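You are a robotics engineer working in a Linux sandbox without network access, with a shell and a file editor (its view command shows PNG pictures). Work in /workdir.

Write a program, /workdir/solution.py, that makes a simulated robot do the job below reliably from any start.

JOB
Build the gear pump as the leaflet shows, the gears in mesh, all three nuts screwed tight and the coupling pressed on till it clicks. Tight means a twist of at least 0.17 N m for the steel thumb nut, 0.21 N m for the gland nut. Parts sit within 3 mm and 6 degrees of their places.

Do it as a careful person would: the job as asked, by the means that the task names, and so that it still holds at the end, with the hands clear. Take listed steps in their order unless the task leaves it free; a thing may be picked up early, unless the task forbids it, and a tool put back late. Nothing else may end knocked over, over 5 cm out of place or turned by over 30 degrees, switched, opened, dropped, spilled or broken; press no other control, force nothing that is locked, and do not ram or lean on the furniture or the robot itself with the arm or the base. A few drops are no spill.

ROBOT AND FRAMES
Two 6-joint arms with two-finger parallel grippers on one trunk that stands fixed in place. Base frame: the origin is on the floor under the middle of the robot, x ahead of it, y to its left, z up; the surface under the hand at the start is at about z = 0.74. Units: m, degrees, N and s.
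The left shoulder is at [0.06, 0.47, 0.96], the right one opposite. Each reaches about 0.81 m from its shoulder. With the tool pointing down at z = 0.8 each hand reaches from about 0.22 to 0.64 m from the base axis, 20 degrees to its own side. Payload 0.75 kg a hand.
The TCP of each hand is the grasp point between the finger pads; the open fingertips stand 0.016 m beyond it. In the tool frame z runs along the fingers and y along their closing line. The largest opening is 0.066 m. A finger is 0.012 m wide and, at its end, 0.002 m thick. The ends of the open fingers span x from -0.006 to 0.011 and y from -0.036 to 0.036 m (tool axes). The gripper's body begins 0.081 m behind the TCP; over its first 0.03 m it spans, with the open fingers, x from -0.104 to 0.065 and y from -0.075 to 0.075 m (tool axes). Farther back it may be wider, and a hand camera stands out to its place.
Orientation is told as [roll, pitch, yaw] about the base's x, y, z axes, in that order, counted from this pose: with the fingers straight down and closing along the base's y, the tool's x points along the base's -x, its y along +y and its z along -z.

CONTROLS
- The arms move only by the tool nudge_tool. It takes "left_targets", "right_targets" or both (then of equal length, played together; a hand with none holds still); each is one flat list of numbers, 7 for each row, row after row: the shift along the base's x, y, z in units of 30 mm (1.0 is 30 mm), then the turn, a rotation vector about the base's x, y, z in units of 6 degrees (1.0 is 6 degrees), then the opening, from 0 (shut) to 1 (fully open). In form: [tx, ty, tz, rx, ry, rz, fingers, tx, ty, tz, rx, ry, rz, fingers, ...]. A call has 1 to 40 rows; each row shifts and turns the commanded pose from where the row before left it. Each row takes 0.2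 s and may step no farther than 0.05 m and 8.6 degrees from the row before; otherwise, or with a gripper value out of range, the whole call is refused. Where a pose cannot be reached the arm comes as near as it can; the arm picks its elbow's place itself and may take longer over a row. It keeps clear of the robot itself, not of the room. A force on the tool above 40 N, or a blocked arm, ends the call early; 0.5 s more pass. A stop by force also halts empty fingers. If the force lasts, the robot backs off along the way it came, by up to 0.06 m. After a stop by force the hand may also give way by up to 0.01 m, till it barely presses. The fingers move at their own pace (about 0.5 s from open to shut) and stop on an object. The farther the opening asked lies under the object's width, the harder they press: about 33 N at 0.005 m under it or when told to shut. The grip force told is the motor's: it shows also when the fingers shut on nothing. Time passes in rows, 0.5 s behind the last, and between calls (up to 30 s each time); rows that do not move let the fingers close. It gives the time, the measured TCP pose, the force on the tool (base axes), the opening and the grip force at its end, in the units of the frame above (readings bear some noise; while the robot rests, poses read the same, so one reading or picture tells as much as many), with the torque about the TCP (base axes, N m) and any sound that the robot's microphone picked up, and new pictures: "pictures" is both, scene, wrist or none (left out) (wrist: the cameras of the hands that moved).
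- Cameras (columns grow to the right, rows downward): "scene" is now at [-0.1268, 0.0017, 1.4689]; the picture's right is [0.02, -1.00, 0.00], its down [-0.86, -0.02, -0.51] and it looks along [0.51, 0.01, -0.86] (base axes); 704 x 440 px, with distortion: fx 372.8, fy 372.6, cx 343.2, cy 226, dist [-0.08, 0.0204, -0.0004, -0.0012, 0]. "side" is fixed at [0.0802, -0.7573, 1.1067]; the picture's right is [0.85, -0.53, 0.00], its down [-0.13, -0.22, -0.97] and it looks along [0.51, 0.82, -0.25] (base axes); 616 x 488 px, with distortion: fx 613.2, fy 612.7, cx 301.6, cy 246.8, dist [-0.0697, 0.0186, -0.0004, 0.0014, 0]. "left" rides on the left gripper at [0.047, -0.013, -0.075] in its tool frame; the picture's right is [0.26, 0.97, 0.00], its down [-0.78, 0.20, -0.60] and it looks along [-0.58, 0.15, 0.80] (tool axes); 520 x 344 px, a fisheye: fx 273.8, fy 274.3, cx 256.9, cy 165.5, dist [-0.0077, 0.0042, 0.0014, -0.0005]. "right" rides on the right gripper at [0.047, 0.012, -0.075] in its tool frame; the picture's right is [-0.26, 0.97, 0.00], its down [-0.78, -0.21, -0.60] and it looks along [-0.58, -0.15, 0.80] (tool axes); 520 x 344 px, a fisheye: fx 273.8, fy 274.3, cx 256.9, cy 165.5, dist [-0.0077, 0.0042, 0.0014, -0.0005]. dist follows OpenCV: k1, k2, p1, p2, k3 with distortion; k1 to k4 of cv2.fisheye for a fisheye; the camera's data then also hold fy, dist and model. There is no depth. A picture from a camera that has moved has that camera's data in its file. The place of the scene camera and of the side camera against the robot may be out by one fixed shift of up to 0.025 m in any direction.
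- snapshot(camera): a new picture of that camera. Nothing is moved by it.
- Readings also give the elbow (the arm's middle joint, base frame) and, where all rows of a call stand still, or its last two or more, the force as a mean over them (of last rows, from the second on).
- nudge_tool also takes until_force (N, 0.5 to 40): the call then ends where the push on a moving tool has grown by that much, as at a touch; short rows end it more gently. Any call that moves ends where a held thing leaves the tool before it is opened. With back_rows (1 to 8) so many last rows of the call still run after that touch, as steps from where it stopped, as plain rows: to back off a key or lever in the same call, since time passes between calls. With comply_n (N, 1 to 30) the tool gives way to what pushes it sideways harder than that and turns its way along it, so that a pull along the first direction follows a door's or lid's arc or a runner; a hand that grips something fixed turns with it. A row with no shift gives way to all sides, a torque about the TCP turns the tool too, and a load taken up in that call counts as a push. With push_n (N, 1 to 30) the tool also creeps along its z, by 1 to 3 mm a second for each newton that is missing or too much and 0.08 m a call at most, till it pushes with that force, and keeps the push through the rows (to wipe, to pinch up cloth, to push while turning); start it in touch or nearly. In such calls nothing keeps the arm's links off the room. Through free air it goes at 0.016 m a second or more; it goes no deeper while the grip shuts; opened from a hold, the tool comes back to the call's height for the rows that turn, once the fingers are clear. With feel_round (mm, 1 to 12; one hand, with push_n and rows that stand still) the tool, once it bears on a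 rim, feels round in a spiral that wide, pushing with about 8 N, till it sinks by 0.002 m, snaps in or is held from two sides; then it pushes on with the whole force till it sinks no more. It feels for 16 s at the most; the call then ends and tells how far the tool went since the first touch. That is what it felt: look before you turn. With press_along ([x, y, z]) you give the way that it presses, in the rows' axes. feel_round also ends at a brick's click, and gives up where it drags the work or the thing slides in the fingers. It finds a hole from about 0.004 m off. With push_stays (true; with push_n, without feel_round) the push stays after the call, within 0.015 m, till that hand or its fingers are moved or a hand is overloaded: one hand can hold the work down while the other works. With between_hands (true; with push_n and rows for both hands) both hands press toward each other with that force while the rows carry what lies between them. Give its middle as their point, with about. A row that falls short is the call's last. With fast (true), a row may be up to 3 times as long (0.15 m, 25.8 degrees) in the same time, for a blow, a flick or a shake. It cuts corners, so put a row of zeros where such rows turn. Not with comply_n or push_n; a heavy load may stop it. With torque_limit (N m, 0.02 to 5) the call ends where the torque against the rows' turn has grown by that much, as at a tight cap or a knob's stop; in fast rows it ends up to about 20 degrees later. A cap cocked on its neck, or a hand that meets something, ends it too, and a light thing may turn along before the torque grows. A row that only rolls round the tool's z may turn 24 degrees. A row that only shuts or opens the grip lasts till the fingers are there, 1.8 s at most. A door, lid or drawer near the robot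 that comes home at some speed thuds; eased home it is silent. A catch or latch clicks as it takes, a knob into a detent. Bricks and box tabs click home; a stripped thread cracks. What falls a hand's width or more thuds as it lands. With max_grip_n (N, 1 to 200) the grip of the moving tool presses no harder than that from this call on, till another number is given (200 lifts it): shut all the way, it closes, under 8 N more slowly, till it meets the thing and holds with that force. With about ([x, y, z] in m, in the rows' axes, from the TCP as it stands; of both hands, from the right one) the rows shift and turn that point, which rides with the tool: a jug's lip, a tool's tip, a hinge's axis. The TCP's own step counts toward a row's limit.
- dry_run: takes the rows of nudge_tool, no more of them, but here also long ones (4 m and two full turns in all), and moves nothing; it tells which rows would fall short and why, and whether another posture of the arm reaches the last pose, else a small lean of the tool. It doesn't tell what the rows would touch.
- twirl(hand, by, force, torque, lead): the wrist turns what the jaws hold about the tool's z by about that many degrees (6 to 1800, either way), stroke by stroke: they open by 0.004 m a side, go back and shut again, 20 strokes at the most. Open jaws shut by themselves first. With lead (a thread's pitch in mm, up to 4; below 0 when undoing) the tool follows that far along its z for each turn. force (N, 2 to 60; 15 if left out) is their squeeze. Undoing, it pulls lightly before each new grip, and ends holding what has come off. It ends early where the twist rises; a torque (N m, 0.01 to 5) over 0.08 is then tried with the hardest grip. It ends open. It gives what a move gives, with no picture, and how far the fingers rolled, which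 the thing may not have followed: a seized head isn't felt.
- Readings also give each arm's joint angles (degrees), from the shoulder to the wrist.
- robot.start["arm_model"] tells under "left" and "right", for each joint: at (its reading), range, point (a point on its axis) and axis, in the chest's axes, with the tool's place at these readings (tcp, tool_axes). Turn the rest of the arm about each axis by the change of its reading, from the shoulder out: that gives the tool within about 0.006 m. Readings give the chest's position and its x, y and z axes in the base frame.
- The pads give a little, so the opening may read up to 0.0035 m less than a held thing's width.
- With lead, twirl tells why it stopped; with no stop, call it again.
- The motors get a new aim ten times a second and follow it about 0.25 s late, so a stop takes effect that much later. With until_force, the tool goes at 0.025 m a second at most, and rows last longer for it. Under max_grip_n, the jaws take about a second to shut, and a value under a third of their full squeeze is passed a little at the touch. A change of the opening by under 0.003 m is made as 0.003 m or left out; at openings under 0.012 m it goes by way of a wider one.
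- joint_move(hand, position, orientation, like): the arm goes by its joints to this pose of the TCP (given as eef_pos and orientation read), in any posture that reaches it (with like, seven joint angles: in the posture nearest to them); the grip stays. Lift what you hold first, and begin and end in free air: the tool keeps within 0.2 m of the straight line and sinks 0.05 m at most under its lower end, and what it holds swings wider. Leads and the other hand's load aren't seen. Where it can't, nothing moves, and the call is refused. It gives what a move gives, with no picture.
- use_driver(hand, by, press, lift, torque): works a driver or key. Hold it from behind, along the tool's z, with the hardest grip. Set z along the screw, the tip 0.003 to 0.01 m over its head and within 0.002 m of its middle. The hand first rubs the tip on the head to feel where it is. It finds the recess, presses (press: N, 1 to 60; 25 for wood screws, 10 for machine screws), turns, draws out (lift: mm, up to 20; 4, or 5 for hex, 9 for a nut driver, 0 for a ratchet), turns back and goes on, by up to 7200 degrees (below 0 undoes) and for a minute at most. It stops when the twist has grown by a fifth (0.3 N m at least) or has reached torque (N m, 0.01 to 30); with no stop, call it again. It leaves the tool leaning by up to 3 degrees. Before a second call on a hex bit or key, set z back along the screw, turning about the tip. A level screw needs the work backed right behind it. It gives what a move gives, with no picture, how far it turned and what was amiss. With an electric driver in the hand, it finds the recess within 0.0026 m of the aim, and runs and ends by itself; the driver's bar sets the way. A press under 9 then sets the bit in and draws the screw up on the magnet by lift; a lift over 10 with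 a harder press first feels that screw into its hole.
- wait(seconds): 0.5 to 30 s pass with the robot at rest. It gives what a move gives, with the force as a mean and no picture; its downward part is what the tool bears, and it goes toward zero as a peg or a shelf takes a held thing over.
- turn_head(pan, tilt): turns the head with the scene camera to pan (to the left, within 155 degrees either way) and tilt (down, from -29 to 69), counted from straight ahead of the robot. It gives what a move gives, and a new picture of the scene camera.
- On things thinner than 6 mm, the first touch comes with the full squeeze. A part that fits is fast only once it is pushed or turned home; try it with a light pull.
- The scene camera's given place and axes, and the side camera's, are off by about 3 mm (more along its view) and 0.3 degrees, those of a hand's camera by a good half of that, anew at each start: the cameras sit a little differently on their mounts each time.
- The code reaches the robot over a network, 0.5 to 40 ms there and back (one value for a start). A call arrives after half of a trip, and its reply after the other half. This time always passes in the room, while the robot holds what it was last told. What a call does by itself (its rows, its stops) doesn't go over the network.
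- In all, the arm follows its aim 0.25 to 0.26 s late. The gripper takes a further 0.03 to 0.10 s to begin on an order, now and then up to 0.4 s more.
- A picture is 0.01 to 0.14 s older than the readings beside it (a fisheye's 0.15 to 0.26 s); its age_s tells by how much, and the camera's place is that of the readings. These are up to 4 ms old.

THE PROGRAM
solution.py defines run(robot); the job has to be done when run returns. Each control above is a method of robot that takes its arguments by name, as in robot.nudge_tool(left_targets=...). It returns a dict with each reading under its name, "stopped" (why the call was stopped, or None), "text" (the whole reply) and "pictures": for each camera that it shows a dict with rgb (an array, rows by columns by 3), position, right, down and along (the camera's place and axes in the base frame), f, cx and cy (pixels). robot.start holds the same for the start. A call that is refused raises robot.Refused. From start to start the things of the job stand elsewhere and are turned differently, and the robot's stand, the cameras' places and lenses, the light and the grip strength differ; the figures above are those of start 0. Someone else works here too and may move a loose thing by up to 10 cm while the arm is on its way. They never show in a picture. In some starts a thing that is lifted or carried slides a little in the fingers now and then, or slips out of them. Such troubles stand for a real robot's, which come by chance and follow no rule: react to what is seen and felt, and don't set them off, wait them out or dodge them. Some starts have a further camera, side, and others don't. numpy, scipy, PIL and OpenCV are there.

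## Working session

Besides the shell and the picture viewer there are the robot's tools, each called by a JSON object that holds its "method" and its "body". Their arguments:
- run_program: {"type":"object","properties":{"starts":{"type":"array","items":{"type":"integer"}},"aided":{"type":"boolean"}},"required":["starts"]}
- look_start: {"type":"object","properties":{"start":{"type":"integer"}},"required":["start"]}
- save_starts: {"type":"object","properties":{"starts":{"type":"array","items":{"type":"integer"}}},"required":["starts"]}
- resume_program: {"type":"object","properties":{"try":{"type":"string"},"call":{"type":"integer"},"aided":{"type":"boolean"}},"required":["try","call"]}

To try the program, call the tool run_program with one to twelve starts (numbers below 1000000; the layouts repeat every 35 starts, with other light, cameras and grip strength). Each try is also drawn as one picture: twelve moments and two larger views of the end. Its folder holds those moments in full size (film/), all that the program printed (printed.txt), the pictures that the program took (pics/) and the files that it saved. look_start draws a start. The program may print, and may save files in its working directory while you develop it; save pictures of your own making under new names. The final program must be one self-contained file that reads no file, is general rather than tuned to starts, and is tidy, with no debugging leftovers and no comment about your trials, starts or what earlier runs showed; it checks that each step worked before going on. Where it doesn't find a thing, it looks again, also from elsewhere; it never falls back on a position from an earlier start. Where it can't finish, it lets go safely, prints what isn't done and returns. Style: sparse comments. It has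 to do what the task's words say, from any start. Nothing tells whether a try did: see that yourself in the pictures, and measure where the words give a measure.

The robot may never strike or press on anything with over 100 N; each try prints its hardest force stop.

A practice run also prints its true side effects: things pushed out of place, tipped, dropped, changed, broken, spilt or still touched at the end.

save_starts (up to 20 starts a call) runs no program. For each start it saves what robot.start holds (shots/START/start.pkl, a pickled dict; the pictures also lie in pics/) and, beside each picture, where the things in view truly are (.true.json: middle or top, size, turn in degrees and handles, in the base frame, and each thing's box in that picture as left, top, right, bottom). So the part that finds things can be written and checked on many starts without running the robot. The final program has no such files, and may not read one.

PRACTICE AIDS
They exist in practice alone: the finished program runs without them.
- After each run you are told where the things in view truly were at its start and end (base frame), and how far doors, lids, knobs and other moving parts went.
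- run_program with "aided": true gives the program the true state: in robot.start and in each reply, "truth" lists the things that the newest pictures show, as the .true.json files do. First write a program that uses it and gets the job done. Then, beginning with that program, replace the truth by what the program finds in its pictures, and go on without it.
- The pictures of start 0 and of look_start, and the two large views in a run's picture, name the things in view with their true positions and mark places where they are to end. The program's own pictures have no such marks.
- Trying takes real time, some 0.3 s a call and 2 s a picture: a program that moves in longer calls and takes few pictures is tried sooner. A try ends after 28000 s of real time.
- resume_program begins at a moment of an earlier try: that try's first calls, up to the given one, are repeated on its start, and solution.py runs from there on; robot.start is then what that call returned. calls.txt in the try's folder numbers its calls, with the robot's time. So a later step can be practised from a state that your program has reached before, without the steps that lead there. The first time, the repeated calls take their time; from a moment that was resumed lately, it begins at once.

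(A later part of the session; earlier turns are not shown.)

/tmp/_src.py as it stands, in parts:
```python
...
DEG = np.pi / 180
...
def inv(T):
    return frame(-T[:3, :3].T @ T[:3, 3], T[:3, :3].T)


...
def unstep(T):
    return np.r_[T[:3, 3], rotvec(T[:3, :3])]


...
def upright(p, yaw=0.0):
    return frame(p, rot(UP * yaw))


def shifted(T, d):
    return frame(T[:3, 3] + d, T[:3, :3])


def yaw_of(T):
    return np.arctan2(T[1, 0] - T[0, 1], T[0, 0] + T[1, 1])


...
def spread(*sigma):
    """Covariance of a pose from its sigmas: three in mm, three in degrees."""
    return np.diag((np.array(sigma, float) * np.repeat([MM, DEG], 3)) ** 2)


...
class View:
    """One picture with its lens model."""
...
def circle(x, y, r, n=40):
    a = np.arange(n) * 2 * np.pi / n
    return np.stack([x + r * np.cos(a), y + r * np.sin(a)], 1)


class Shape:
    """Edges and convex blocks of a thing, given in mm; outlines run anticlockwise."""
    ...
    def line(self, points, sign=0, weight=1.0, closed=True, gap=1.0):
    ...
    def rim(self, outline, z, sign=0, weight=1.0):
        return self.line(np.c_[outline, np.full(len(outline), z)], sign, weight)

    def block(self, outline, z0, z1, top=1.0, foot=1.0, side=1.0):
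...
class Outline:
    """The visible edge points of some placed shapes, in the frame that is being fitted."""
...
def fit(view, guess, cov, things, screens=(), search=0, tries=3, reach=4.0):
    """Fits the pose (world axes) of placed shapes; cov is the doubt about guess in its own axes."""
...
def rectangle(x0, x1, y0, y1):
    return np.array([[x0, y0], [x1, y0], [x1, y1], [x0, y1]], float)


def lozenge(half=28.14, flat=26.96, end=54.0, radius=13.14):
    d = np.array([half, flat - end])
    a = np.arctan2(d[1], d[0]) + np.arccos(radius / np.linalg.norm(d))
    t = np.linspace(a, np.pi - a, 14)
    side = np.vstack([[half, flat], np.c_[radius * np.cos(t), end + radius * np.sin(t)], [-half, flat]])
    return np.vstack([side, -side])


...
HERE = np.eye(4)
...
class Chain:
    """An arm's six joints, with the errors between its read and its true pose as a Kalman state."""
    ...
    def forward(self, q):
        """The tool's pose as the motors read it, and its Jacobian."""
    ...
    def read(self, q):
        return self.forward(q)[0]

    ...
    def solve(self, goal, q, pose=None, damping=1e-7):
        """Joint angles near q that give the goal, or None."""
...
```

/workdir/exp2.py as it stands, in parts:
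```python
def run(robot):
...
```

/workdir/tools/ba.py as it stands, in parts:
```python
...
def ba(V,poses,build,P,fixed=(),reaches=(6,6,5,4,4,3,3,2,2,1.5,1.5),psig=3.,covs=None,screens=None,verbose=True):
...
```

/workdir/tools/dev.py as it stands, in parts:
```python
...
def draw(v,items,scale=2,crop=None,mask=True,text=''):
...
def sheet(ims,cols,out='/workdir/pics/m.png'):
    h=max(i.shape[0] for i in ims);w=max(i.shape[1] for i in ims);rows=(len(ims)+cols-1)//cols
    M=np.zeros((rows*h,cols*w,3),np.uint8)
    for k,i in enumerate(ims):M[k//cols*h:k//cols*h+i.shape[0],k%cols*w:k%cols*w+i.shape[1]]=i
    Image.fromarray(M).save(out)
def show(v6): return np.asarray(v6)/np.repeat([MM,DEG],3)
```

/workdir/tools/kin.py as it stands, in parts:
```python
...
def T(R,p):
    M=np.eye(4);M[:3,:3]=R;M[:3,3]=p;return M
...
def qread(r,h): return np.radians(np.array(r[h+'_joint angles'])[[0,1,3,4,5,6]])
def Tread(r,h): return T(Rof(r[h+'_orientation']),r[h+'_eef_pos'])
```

View /workdir/pics/m.png

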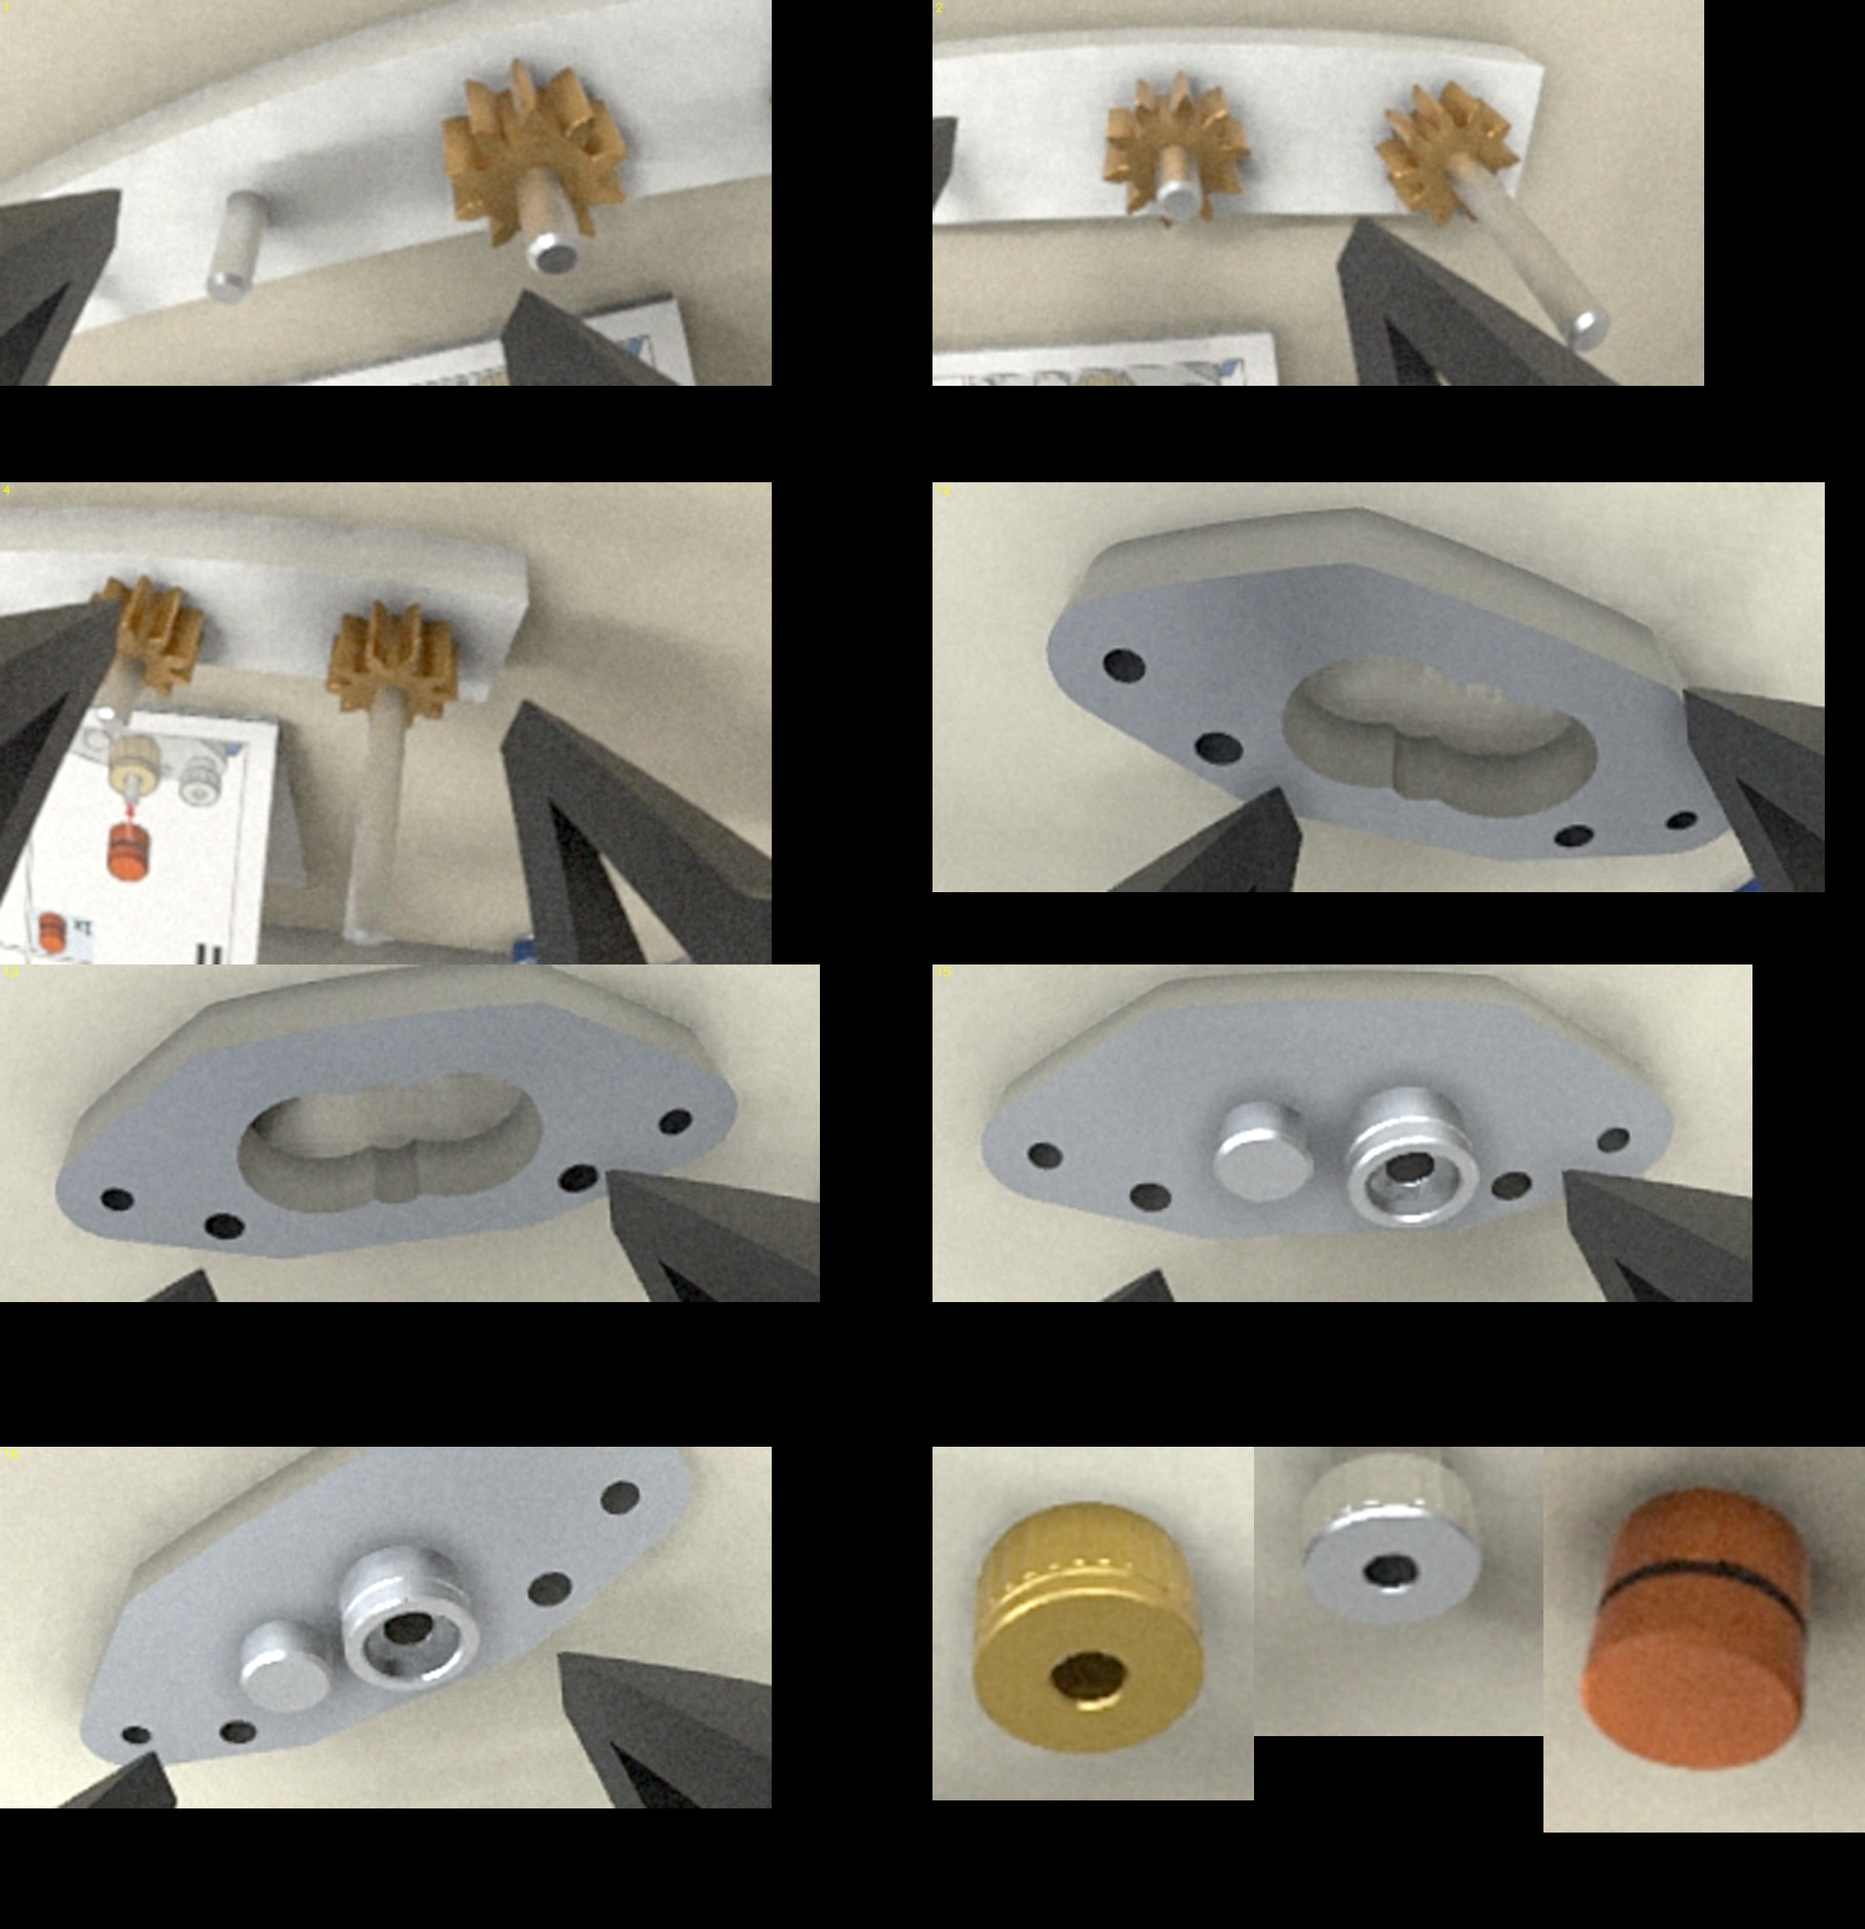

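```bash
cd /workdir && cat > tools/parts1.py <<'E'
from dev import *
from ba import ba
V=[]
for p,pose,free in pickle.load(open('/workdir/tools/partviews.pkl','rb')):
    v=View(p);v.pose=pose;v.free=free;V.append(v)
def N(p):return type('P',(),p)
def tube(p):
    p=N(p);return Shape().block(circle(0,0,p.r),0,p.h).rim(circle(0,0,p.ri),p.h,1,.7)
def coup(p):
    p=N(p);return Shape().block(circle(0,0,p.r),0,p.h).rim(circle(0,0,p.r),p.g0,-1,.5).rim(circle(0,0,p.r),p.g1,1,.5)
def nut(p):
    p=N(p);return Shape().block(circle(0,0,p.r),p.z0,p.h,top=0,foot=.3,side=.3).rim(circle(0,0,p.rt),p.h).rim(circle(0,0,p.ri),p.hi,1,1.5).block(circle(0,0,p.rc),0,p.z0,top=0,foot=.3,side=.3)
def gland(p):
    p=N(p);return Shape().block(circle(0,0,p.r),0,p.h,top=0).rim(circle(0,0,p.rt),p.h).rim(circle(0,0,p.ri),p.hi,1,1.)
def plate(p,h):
    s=Shape().block(lozenge(p.hw,p.fl,54,p.er),0,h,foot=.5,side=.3)
    for b in(-1,1): s.rim(circle(0,b*54,p.sr),h,1,2).rim(circle(14,b*36,p.dr),h,1,2)
    return s
def case(p):
    p=N(p);s=plate(p,p.h)
    a=np.linspace(-.45,np.pi+.45,30)
    for b in(-1,1): s.line(np.c_[b*p.cr*np.cos(a),b*(12.5+p.cr*np.sin(a)),np.full(30,p.h)],closed=False,weight=.7)
    return s
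def cover(p):
    p=N(p);s=plate(p,p.h)
    s.block(circle(0,-12.5,p.br),p.h,p.bh,foot=.3,side=.3).block(circle(0,12.5,p.gr),p.h,p.gh,foot=.3,side=.3).rim(circle(0,12.5,p.gi),p.gh,1)
    return s
def rack(p):
    p=N(p);return Shape().block(rectangle(-p.w,p.w,p.y0,p.y1),0,p.h,foot=.3,side=.3)
def teeth(ro,rr,wr,wm,rm,wt):
    out=[]
    for k in range(10):
        a=k*np.pi/5;R=np.array([[np.cos(a),np.sin(a)],[-np.sin(a),np.cos(a)]])
        out.append(np.array([[rr,-wr],[rm,-wm],[ro,-wt],[ro,wt],[rm,wm],[rr,wr]])@R)
    return out
def gear(p):
    p=N(p);s=Shape()
    for t in teeth(p.ro,p.rr,p.wr,p.wm,12,.3):
        s.block(t,p.z0,p.z1,0,0,.7)
        for z in(p.z0,p.z1): s.line(np.c_[t,np.full(6,z)],closed=False,weight=.7)
    s.block(circle(0,0,9.5,10),p.z0,p.z1,0,0,0)
    s.block(circle(0,0,p.sr,24),p.z1,p.h-1,0,0,.5).rim(circle(0,0,p.tr),p.h,0,.5)
    return s
def pin(p):
    p=N(p);return Shape().block(circle(0,0,p.r,24),p.z0,p.h-1,0,.5,1).rim(circle(0,0,p.tr),p.h,0,.5)
JOBS=dict(
 bush=(tube,dict(r=7.6,h=14,ri=4.3),[9,10,5,6],(.416,.087,0),['h']),
 seal=(tube,dict(r=7.2,h=14,ri=4.2),[5,6,9,10,7],(.473,.183,0),['h']),
 coup=(coup,dict(r=12.4,h=24,g0=12,g1=13.5),[7,8],(.389,.285,0),['h']),
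 nut=(nut,dict(r=11,rt=10.5,h=20,z0=8,ri=3.2,hi=19.7,rc=7.5),[20,21,22],(.388,-.088,0),['h']),
 gland=(gland,dict(r=15,rt=14.5,h=20,ri=4.8,hi=19.5),[17,18,19],(.362,-.218,0),['h']),
 case=(case,dict(hw=28.1,fl=27,er=13.1,h=16,sr=3.4,dr=3.6,cr=15.5),[11,12,13,17,18],(.494,-.177,-3),[]),
 cover=(cover,dict(hw=28.1,fl=27,er=13.1,h=10,sr=3.4,dr=3.6,br=8,bh=20,gr=10,gh=24,gi=7.5),[14,15,16],(.658,-.192,13),[]),
 rack=(rack,dict(w=17,y0=-28,y1=185,h=16),[0,1,2,3,4,7,8],(.585,.202,0),[]),
 drive=(gear,dict(ro=15,rr=9.5,wr=2,wm=1.8,z0=18,z1=33,sr=4,tr=3.2,h=86),[1,2,3,4],(.585,.364,0),[]),
 idler=(gear,dict(ro=15,rr=9.5,wr=2,wm=1.8,z0=18,z1=33,sr=4,tr=3.2,h=47.5),[0,1,2,3],(.585,.304,0),[]),
 pin=(pin,dict(r=3,z0=16,h=39,tr=2.5),[0,1,3],(.585,.25,0),[]))
ims=[]
for name in sys.argv[1:]:
    build,P,idx,(x,y,a),fixed=JOBS[name];W=[V[i] for i in idx];G=upright([x,y,.74],a*DEG);S=build(P)
    ys=.01 if build in(tube,coup,nut,gland,pin) else 1.5 if build!=gear else 3
    c=spread(2,2,.5,.2,.2,ys)
    if build==gear:
        G=max((fit(W[1],G@upright([0,0,0],b*DEG),c,[(S,HERE)],search=8,reach=3) for b in range(-18,18,6)),key=lambda f:f.count).pose;G=upright([x,y,.74],yaw_of(G))
    poses=[fit(v,G,c,[(S,HERE)],search=12,reach=4).pose for v in W]
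    G=upright(np.r_[np.median([p[:2,3] for p in poses],0),.74],np.median([yaw_of(p) for p in poses]))
    print('==',name,G[:3,3]*1000,yaw_of(G)/DEG)
    P,poses=ba(W,[G]*len(W),build,P,fixed,reaches=(5,4,4,3,3,2,2,1.5,1.5),covs=[spread(.5,.5,.4,.15,.15,min(ys,.5))]*len(W),psig=2)
    print(np.array([show(unstep(inv(G)@p))[:3] for p in poses]).tolist().__repr__() if 0 else np.array([show(unstep(inv(G)@p))[:3] for p in poses]).ravel())
    S=build(P)
    for v,p in list(zip(W,poses))[:3]:
        uv=Outline(v,inv(v.pose)@p,[(S,HERE)]).uv;lo=np.maximum(uv.min(0)-10,0).astype(int);hi=(uv.max(0)+10).astype(int)
        ims.append(draw(v,[(p,[(S,HERE)])],min(5,560/(hi-lo)[0],300/(hi-lo)[1]),crop=(*lo,*hi),text=name,mask=False))
sheet(ims,3 if 'case' in sys.argv else 6)
E
sed -i 's/\[\[-1, 1\]\]//' tools/parts1.py; python3 tools/parts1.py case cover rack drive idler
```

```text
== case [ 488.97 -177.24  740.  ] -2.774566595575234
hw=28.01(0.03) fl=26.87(0.09) er=12.91(0.04) h=15.87(0.07) sr=3.23(0.02) dr=3.99(0.02) cr=15.34(0.03)
support [0.81 0.82 0.77 0.91 0.88]
[-0.06 -0.1  -1.12 -0.27 -0.08 -0.97  0.05  0.33 -1.06 -0.62 -0.4  -0.7  -0.41 -0.43 -1.  ]
== cover [ 652.73 -191.74  740.  ] 13.020527855825511
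hw=28.04(0.04) fl=27.01(0.12) er=12.96(0.04) h=9.56(0.11) sr=3.29(0.02) dr=4.05(0.02) br=7.47(0.03) bh=18.63(0.12) gr=11.04(0.03) gh=22.90(0.12) gi=7.84(0.04)
support [0.8  0.68 0.76]
[-0.16  0.03 -1.49 -0.17  0.01 -1.41  0.17  0.06 -1.24]
== rack [580.15 204.66 740.  ] 0.0847265684347018
w=17.85(0.05) y0=-25.77(0.28) y1=184.92(0.28) h=14.16(0.15)
support [0.31 0.31 0.34 0.39 0.24 0.36 0.49]
[ 1.99  0.77  0.83 -0.83 -1.06 -1.17  1.56  0.52  0.52  2.39  0.78  0.09 -1.35 -0.17  0.08 -0.3  -0.43 -0.1  -0.07 -0.29  0.24]
== drive [579.1  363.51 740.  ] -7.2190039639398655
ro=14.63(0.06) rr=9.53(1.99) wr=1.62(0.19) wm=1.76(0.05) z0=16.43(0.37) z1=31.41(0.32) sr=4.00(0.04) tr=2.80(0.15) h=85.84(0.28)
support [0.46 0.68 0.3  0.49]
[-0.34  0.1   0.2   0.34 -0.14 -0.17  0.17  2.51  0.48 -0.77 -0.15 -0.64]
== idler [581.4  303.86 740.  ] -20.85206938565493
ro=15.11(0.07) rr=10.40(0.09) wr=2.38(0.07) wm=1.26(0.08) z0=18.49(0.43) z1=32.59(0.37) sr=3.61(0.09) tr=3.47(0.09) h=44.74(0.39)
support [0.28 0.22 0.27 0.29]
[-1.35  0.82 -0.11 -0.65  0.37 -0.23 -0.12  0.3   0.03  0.38 -0.14  0.2 ]
```

View /workdir/pics/m.png

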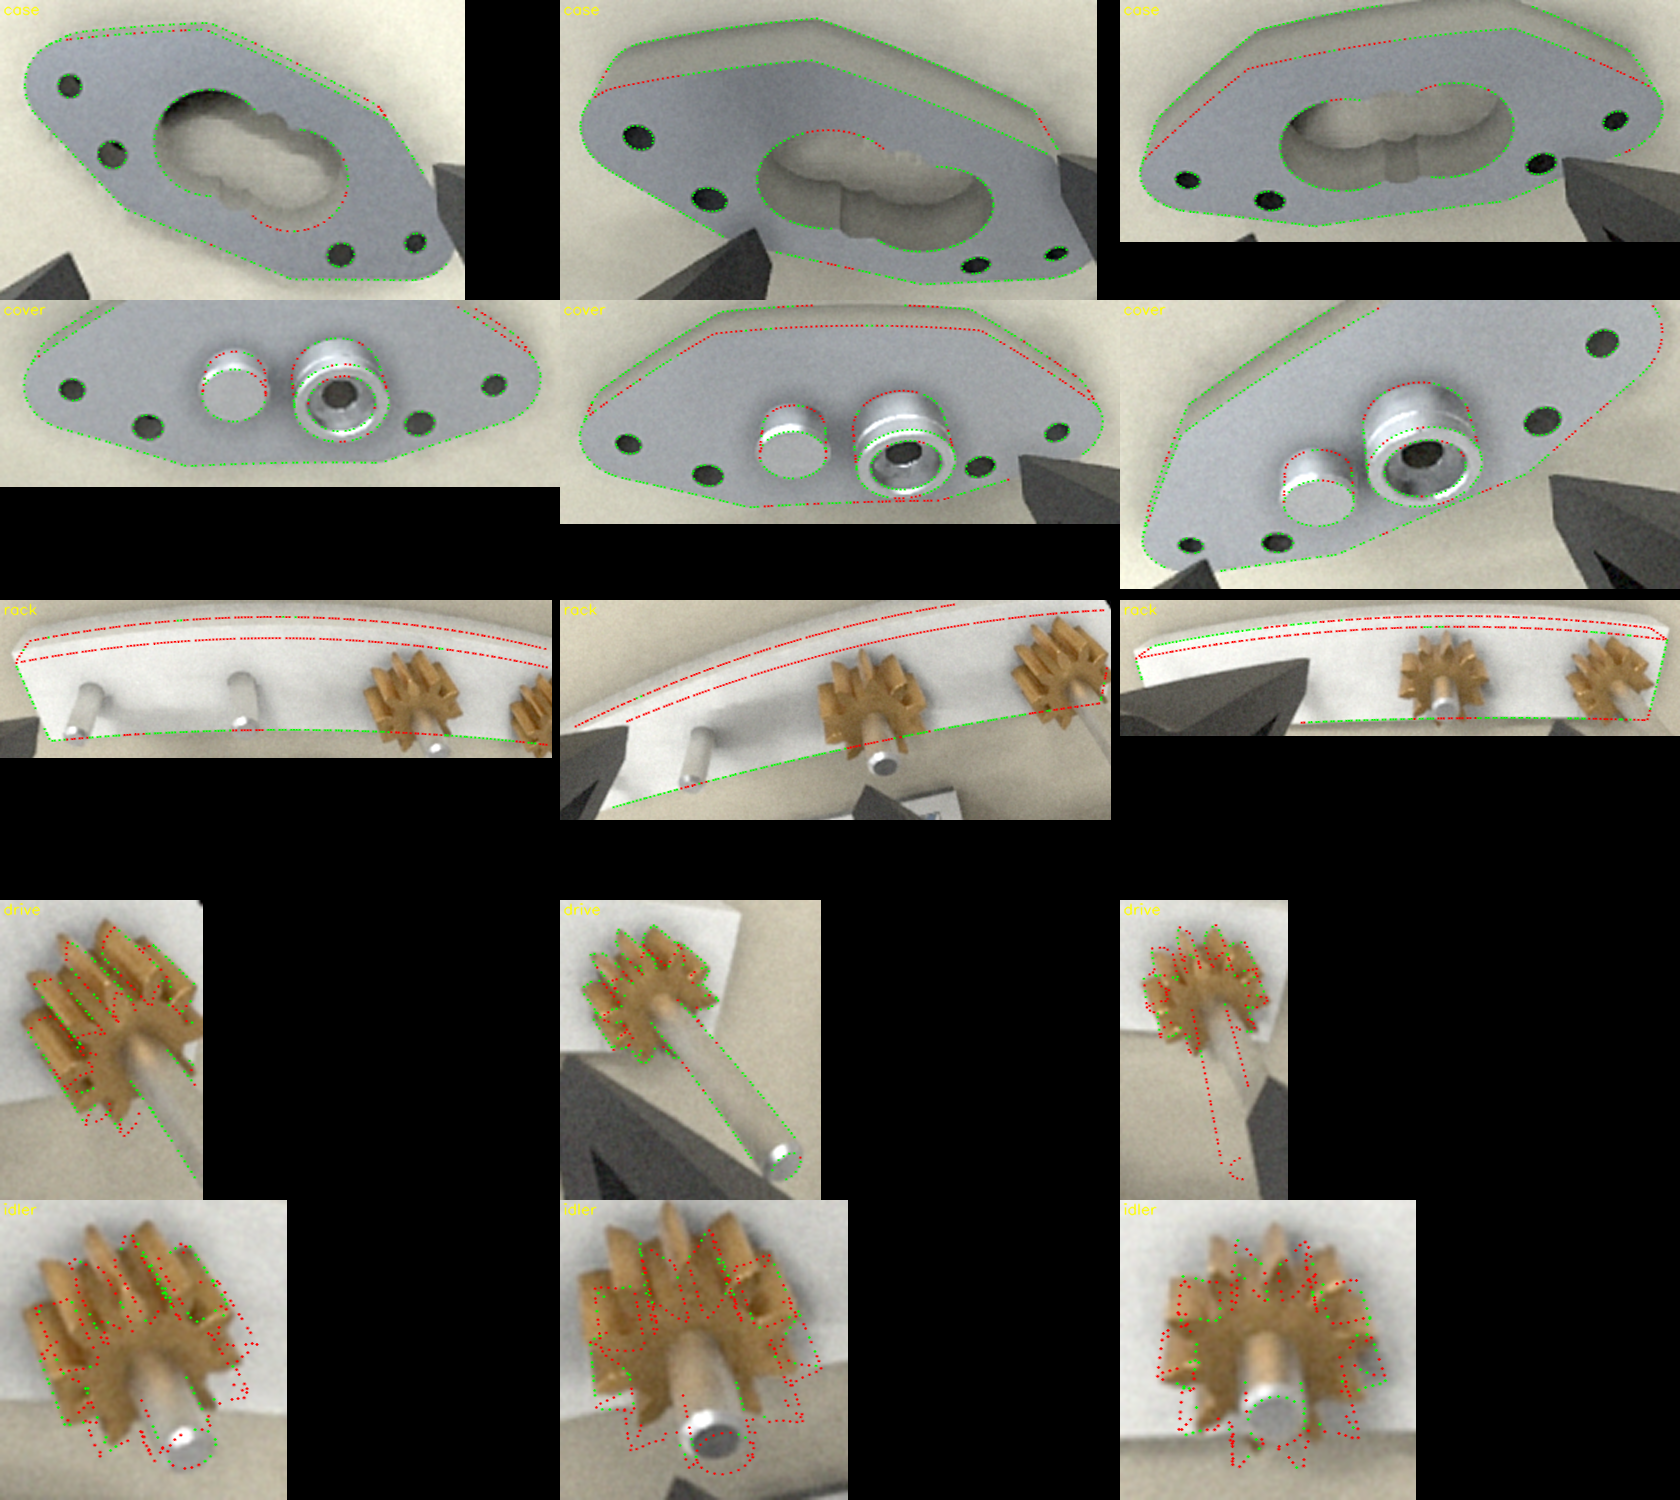

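```bash
cd /workdir && python3 - <<'E'
import re
s=open('tools/parts1.py').read()
s=s.replace("v.pose=pose;","v.pose=shifted(pose,[.005,0,.0012]);")
s=s.replace("dict(w=17,y0=-28,y1=185,h=16)","dict(w=20,y0=-24,y1=186,h=14)")
s=s.replace("z0=18,z1=33,sr=4,tr=3.2,h=86","z0=15,z1=30,sr=4,tr=3.,h=86").replace("z0=18,z1=33,sr=4,tr=3.2,h=47.5","z0=15,z1=30,sr=4,tr=3.,h=47.5")
s=s.replace("dict(r=3,z0=16,h=39,tr=2.5)","dict(r=3.6,z0=14,h=39,tr=2.7)")
s=s.replace("G=max((fit(W[1],G@upright([0,0,0],b*DEG),c,[(S,HERE)],search=8,reach=3) for b in range(-18,18,6)),key=lambda f:f.count).pose;G=upright([x,y,.74],yaw_of(G))","G=upright([x,y,.74],-7*DEG);c=spread(1,1,.5,.2,.2,1)")
open('tools/parts1.py','w').write(s)
E
python3 tools/parts1.py bush seal coup nut gland pin rack drive idler
```

```text
== bush [416.07  87.75 740.  ] 7.610934986089996e-07
r=7.66(0.03) ri=4.07(0.07)
support [0.81 0.59 0.78 0.64]
[ 0.08 -0.62  0.03 -0.4   0.36 -0.06 -0.09 -0.18 -0.03  0.1   0.07 -0.3 ]
== seal [473.54 183.52 740.  ] -5.101233529096296e-07
r=7.26(0.03) ri=4.11(0.05)
support [0.84 0.65 0.82 0.75 0.66]
[-0.26 -0.11 -0.11 -0.29 -0.03 -0.3  -0.03  0.21  0.11  0.13  0.54  0.23 -0.28 -0.29 -0.12]
== coup [389.15 285.32 740.  ] 1.1472802310818827e-06
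r=12.14(0.04) g0=14.47(0.12) g1=12.25(0.13)
support [0.74 0.6 ]
[-0.71  0.22 -0.21  0.29 -0.18 -0.74]
== nut [388.93 -87.45 740.  ] 3.5392691718404933e-07
r=10.98(0.11) rt=10.45(0.04) z0=10.15(0.19) ri=3.20(2.00) hi=19.70(2.00) rc=7.46(0.12)
support [0.57 0.7  0.67]
[-0.43  0.03 -0.08 -0.05 -0.03 -0.01  0.08  0.06 -0.04]
== gland [ 362.44 -217.88  740.  ] -2.568039995457159e-07
r=14.91(0.05) rt=14.54(0.04) ri=4.80(2.00) hi=19.50(2.00)
support [0.82 0.73 0.76]
[-0.42 -0.46  0.18 -0.04  0.16 -0.56  0.37  0.03 -0.22]
== pin [584.93 250.18 740.  ] -8.635321666417767e-07
r=3.94(0.05) z0=14.25(0.47) h=37.93(0.41) tr=2.54(0.14)
support [0.44 0.73 0.76]
[ 0.65 -0.32  0.32 -2.   -0.81 -0.61  0.19 -0.54  0.25]
== rack [585.14 203.32 740.  ] 0.124084042702188
w=20.23(0.04) y0=-24.21(0.26) y1=186.75(0.26) h=15.33(0.08)
support [0.63 0.58 0.78 0.73 0.51 0.63 0.47]
[ 0.4   0.15  0.11 -2.74 -0.11 -1.56  0.14  0.2   0.16  0.17  0.27 -0.12  0.12 -0.27  0.21  0.44  0.08  0.88  0.11 -0.28  0.59]
== drive [585.62 364.29 740.  ] -7.216507042477832
ro=14.81(0.06) rr=8.83(0.10) wr=1.68(0.07) wm=1.91(0.05) z0=14.95(0.36) z1=29.99(0.32) sr=4.06(0.04) tr=2.86(0.15) h=85.61(0.27)
support [0.69 0.66 0.32 0.51]
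[-1.27 -0.35 -0.66 -0.17  0.26  0.05 -0.03  2.46  0.4   0.34 -0.59  0.19]
== idler [585.53 303.81 740.  ] -6.998916973123129
ro=14.90(0.06) rr=9.51(0.10) wr=1.84(0.06) wm=1.60(0.05) z0=14.35(0.42) z1=29.80(0.37) sr=4.10(0.06) tr=2.84(0.06) h=46.21(0.34)
support [0.68 0.63 0.7  0.59]
[ 0.27  0.68  0.64 -1.59 -0.3  -0.75  0.19  0.11  0.07  0.19 -0.16 -0.04]
```

View /workdir/pics/m.png

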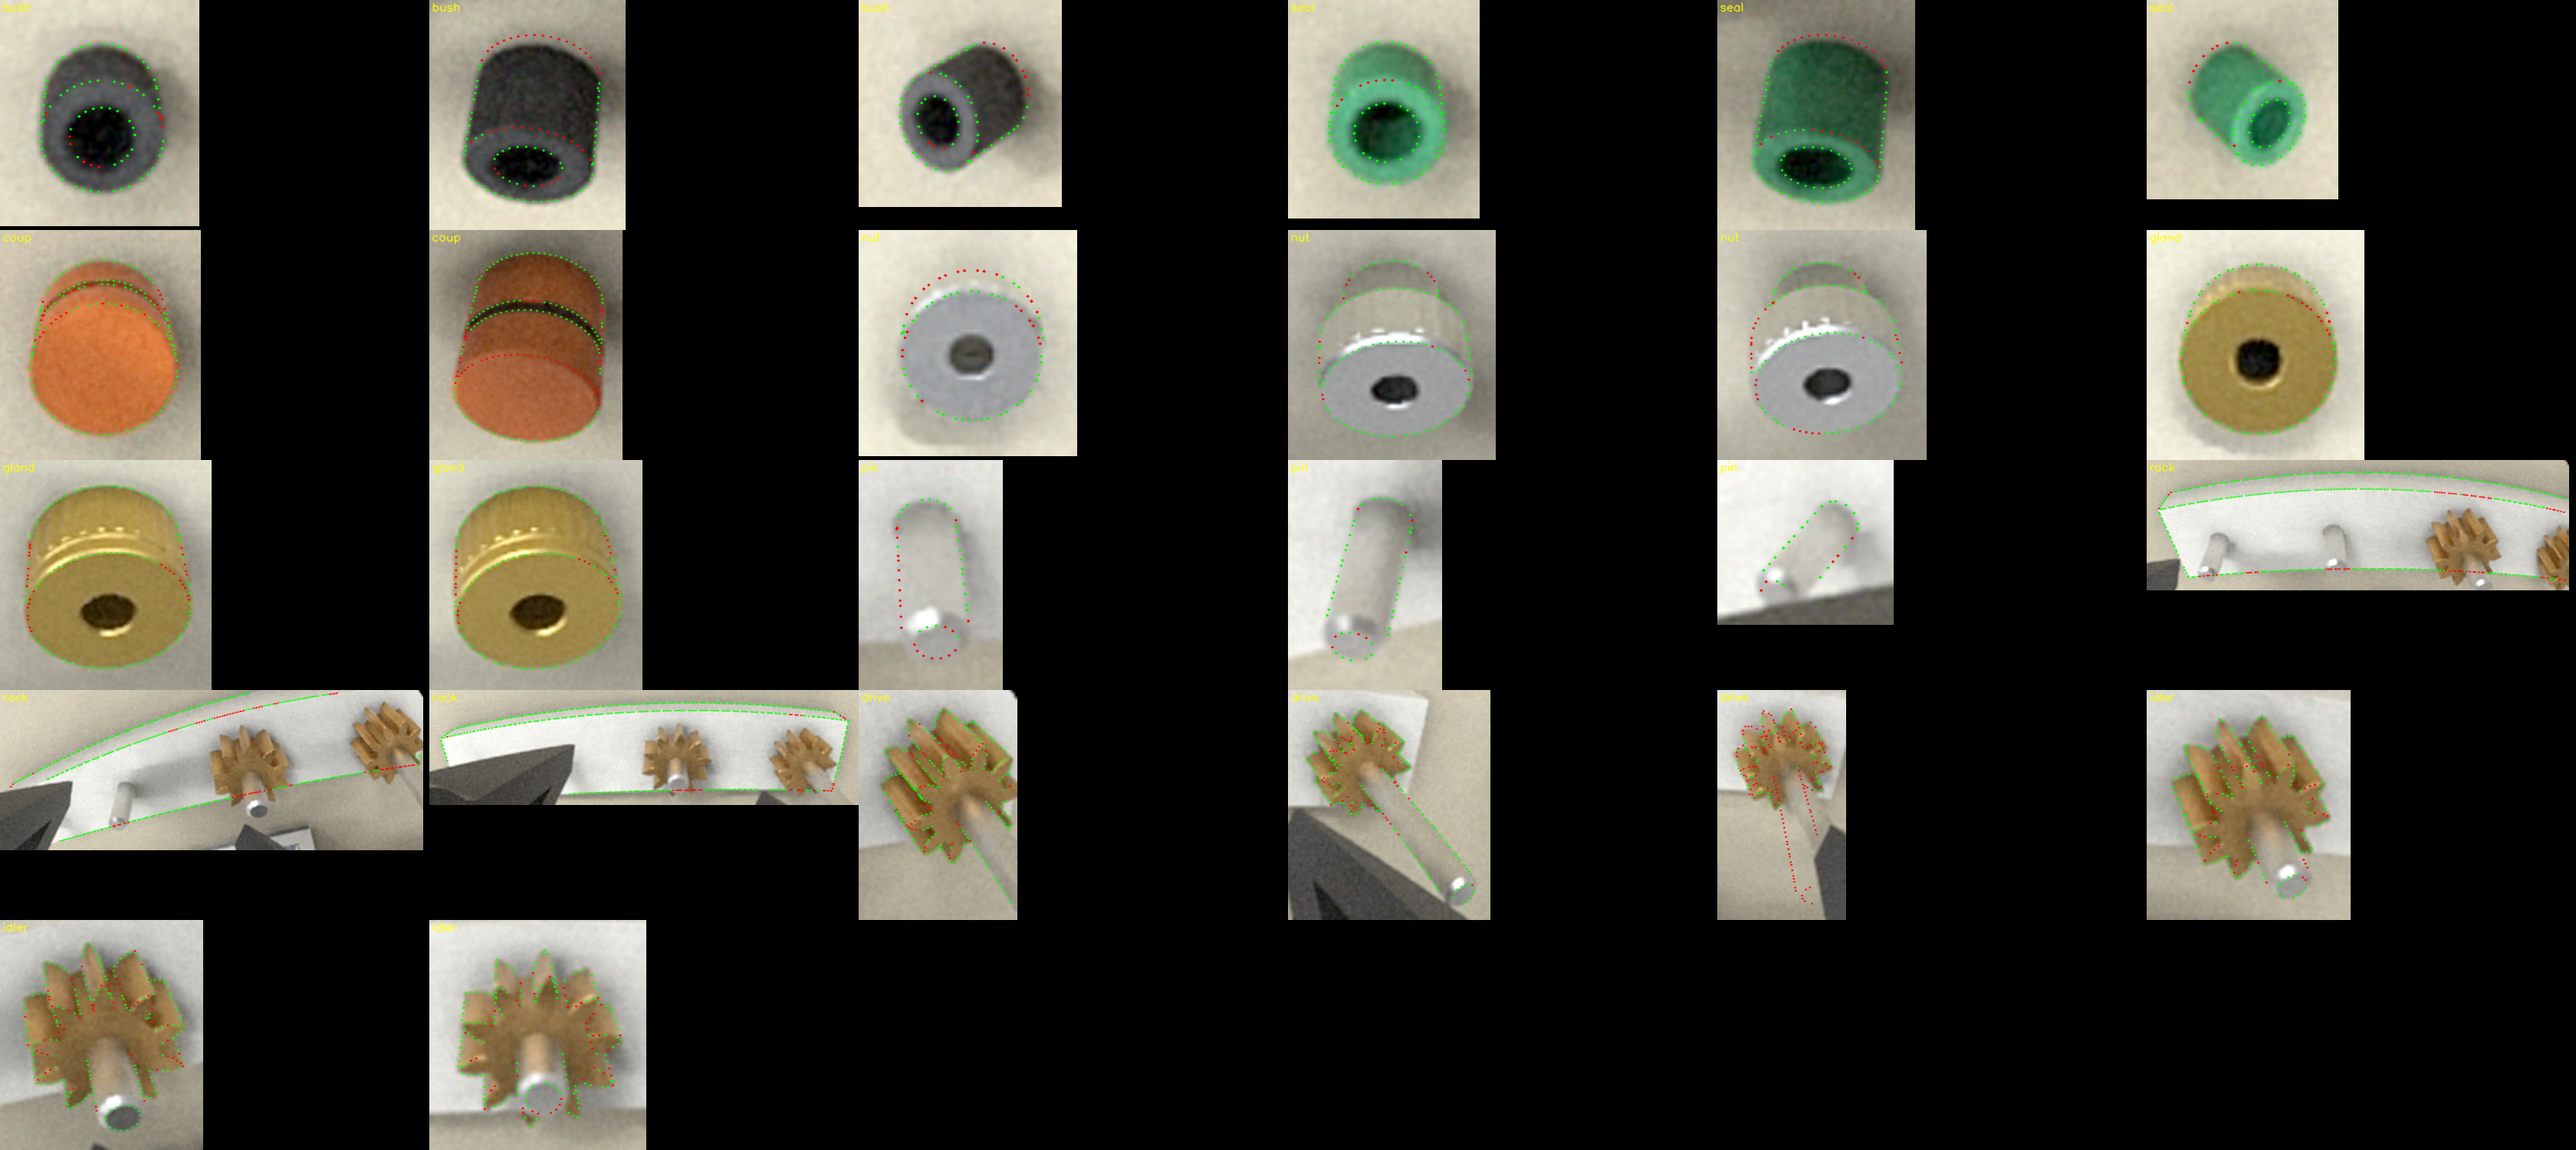

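```bash
cd /workdir
cat exp2.py; cat > /tmp/a.py <<'E'
import sys;sys.path.insert(0,'/workdir/tools')
from dev import *
import kin
for run,h in(('006_start0','left'),('007_start0','left'),('007_start1','left'),('007_start2','right'),('007_start3','right')):
    D=pickle.load(open(f'/workdir/runs/{run}/log.pkl','rb'));K=Chain(D['start'],h)
    X=[];Y=[];Q=[]
    for e in D['log']:
        r=e['r']
        if e['h']!=h or h+'_mean force' not in r:continue
        q=K.solve(kin.Tread(r,h),kin.qread(r,h));qc=K.solve(e['C'],q)
        if qc is None or abs(q[4])<.4:continue
        J=K.forward(q)[1];tau=J.T@np.r_[r[h+'_mean force'],r[h+'_moment']]
        X.append((qc-q)/DEG);Y.append(tau);Q.append(q/DEG)
    X=np.array(X);Y=np.array(Y);Q=np.array(Q);print(run,h,len(X))
    for j in range(6):
        A=np.c_[Y[:,j],np.ones(len(X))];c=np.linalg.lstsq(A,X[:,j],rcond=None)[0]
        print('  j',j,'deg/Nm',c.round(3),'res',(X[:,j]-A@c).std().round(3),'range',np.percentile(X[:,j],[3,25,75,97]),'tau',np.percentile(Y[:,j],[3,25,75,97]))
    if run[:3]=='006':
        for x,y,q in list(zip(X,Y,Q))[:70]:print(q.round(2),x,y)
E
python3 /tmp/a.py
```

```text
def run(robot):
    L=Arm(robot,'left');R=Arm(robot,'right')
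    R.go(pose([.35,-.3,1.0]))
    for pi,G in enumerate([L.aim([.57,.03,.88],lean=30),L.aim([.42,.2,.84],lean=25)]):
        L.go(G,tag='a')
        q0=L.K.ik(G,qread(L.last,'left'))
        for j in range(6):
            st=[.2,.4,.4,.25,.25,.25][j]
            q=q0.copy()
            for sg,n in ((1,7),(-1,14),(1,14),(-1,7)):
                for i in range(n):
                    q[j]+=np.radians(sg*st);L.go(L.K.fk(q),still=0,tag='j%d_%d'%(pi,j))
        for i in range(5):
            LOG.append(dict(h='left',C=L.C.copy(),g=1,r=robot.wait(seconds=3),tag='wait%d'%pi))
    L.go(L.aim([.42,.4,.82],lean=25),g=0)
    L.go(L.aim([.42,.4,.775],lean=25))
    for sg in (-1,1):
        for i in range(22):
            G=L.C.copy();G[2,3]+=sg*.0025;L.go(G,still=3,tag='press')
    save(robot)
006_start0 left 6
  j 0 deg/Nm [-0.13  0.23] res 0.011 range [0.21 0.22 0.23 0.25] tau [-0.05  0.06  0.1   0.11]
  j 1 deg/Nm [ 0.7  -0.72] res 0.404 range [-0.49 -0.44 -0.4   0.59] tau [0.32 0.43 0.93 1.05]
  j 2 deg/Nm [-0.38 -1.06] res 0.111 range [-2.19 -1.4  -1.31 -1.2 ] tau [0.35 0.51 1.19 2.88]
  j 3 deg/Nm [ 0.08 -0.67] res 0.007 range [-0.68 -0.67 -0.66 -0.66] tau [-0.08  0.    0.01  0.05]
  j 4 deg/Nm [0.07 0.57] res 0.058 range [0.5  0.6  0.66 0.74] tau [0.18 0.3  0.69 2.22]
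  j 5 deg/Nm [-3.09  0.49] res 0.063 range [0.44 0.44 0.47 0.63] tau [-0.02 -0.01  0.    0.02]
[40.53 52.53 46.47  0.68 51.86 -0.7 ] [ 0.25  0.77 -2.33 -0.68  0.76  0.66] [-0.06  0.98  3.16 -0.1   2.48 -0.02]
[40.56 53.74 45.56  0.66 51.96 -0.49] [ 0.22 -0.44 -1.42 -0.66  0.66  0.45] [0.05 1.06 1.29 0.   0.76 0.  ]
[40.57 53.74 45.49  0.65 52.02 -0.48] [ 0.21 -0.45 -1.35 -0.66  0.59  0.44] [0.07 0.75 0.89 0.   0.5  0.  ]
[40.56 53.8  45.32  0.66 52.13 -0.48] [ 0.22 -0.5  -1.18 -0.66  0.48  0.44] [ 0.1   0.64  0.7   0.01  0.39 -0.01]
[40.55 53.69 45.5   0.67 51.96 -0.5 ] [ 0.23 -0.4  -1.36 -0.67  0.65  0.46] [0.09 0.36 0.45 0.01 0.27 0.  ]
[40.54 53.71 45.44  0.67 52.   -0.51] [ 0.24 -0.42 -1.3  -0.67  0.62  0.47] [0.11 0.32 0.33 0.05 0.16 0.03]
007_start0 left 24
  j 0 deg/Nm [0.02 0.21] res 0.23 range [-0.11  0.01  0.41  0.59] tau [-1.04 -0.09  0.15  0.91]
  j 1 deg/Nm [-0.37 -0.5 ] res 0.556 range [-1.8  -0.22  0.17  0.7 ] tau [-1.92 -1.79  0.11  1.54]
  j 2 deg/Nm [-0.14 -0.48] res 0.454 range [-1.4  -0.59 -0.13  0.48] tau [-3.14 -1.52 -0.09  2.53]
  j 3 deg/Nm [-1.1  -0.23] res 0.745 range [-1.49 -0.85  0.34  1.16] tau [-0.28 -0.15  0.04  0.32]
  j 4 deg/Nm [-0.07  0.14] res 0.525 range [-1.06 -0.13  0.48  0.94] tau [-3.01 -0.4   0.17  2.16]
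  j 5 deg/Nm [-4.67  0.42] res 0.67 range [-0.77 -0.06  0.73  1.67] tau [-0.07 -0.02  0.05  0.09]
007_start1 left 25
  j 0 deg/Nm [-0.15 -0.06] res 0.166 range [-0.33 -0.16  0.05  0.26] tau [-0.49 -0.24  0.13  0.66]
  j 1 deg/Nm [-0.31 -0.18] res 0.63 range [-1.33 -0.74  0.5   0.79] tau [-2.03 -1.67  0.24  1.45]
  j 2 deg/Nm [-0.13 -1.15] res 0.446 range [-1.87 -1.45 -0.83  0.02] tau [-3.49 -2.51 -0.85  3.3 ]
  j 3 deg/Nm [-1.35  0.1 ] res 0.393 range [-0.65 -0.04  0.42  0.8 ] tau [-0.22 -0.12  0.04  0.18]
  j 4 deg/Nm [-0.08  0.41] res 0.301 range [0.01 0.18 0.62 1.09] tau [-3.13 -1.8   0.03  2.53]
  j 5 deg/Nm [-2.92 -0.1 ] res 0.302 range [-0.58 -0.36  0.15  0.43] tau [-0.07 -0.05  0.04  0.07]
007_start2 right 25
  j 0 deg/Nm [-0.17  0.44] res 0.181 range [0.13 0.28 0.59 0.8 ] tau [-0.59 -0.12  0.15  0.46]
  j 1 deg/Nm [-0.26  0.05] res 0.943 range [-1.77 -0.45  1.18  1.5 ] tau [-2.16 -1.96 -0.03  2.22]
  j 2 deg/Nm [-0.2  -1.08] res 0.796 range [-2.25 -1.43  0.11  0.57] tau [-4.58 -2.46 -1.43  2.58]
  j 3 deg/Nm [-1.61 -1.08] res 0.698 range [-2.27 -1.73 -0.36 -0.02] tau [-0.25 -0.12  0.04  0.28]
  j 4 deg/Nm [0.08 0.09] res 0.951 range [-1.32 -0.77  1.07  1.39] tau [-4.53 -1.84 -0.22  2.07]
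  j 5 deg/Nm [-6.8   0.98] res 0.521 range [0.18 0.56 1.55 2.17] tau [-0.07 -0.04  0.03  0.08]
007_start3 right 28
  j 0 deg/Nm [-0.07  0.26] res 0.221 range [-0.09  0.06  0.47  0.61] tau [-0.74 -0.12  0.15  0.92]
  j 1 deg/Nm [-0.18 -0.11] res 0.767 range [-1.31 -0.35  0.78  1.12] tau [-2.15 -2.02  0.01  1.39]
  j 2 deg/Nm [-0.23  0.01] res 0.883 range [-1.31 -0.49  0.93  2.19] tau [-3.53 -2.26 -1.49  3.18]
  j 3 deg/Nm [-0.75 -0.65] res 0.67 range [-1.75 -1.17 -0.1   0.35] tau [-0.23 -0.12  0.05  0.21]
  j 4 deg/Nm [ 0.04 -0.66] res 0.96 range [-2.28 -1.34  0.3   0.71] tau [-3.25 -1.42 -0.3   2.41]
  j 5 deg/Nm [0.35 0.54] res 0.564 range [-0.17  0.22  0.67  1.71] tau [-0.09 -0.03  0.04  0.09]
```

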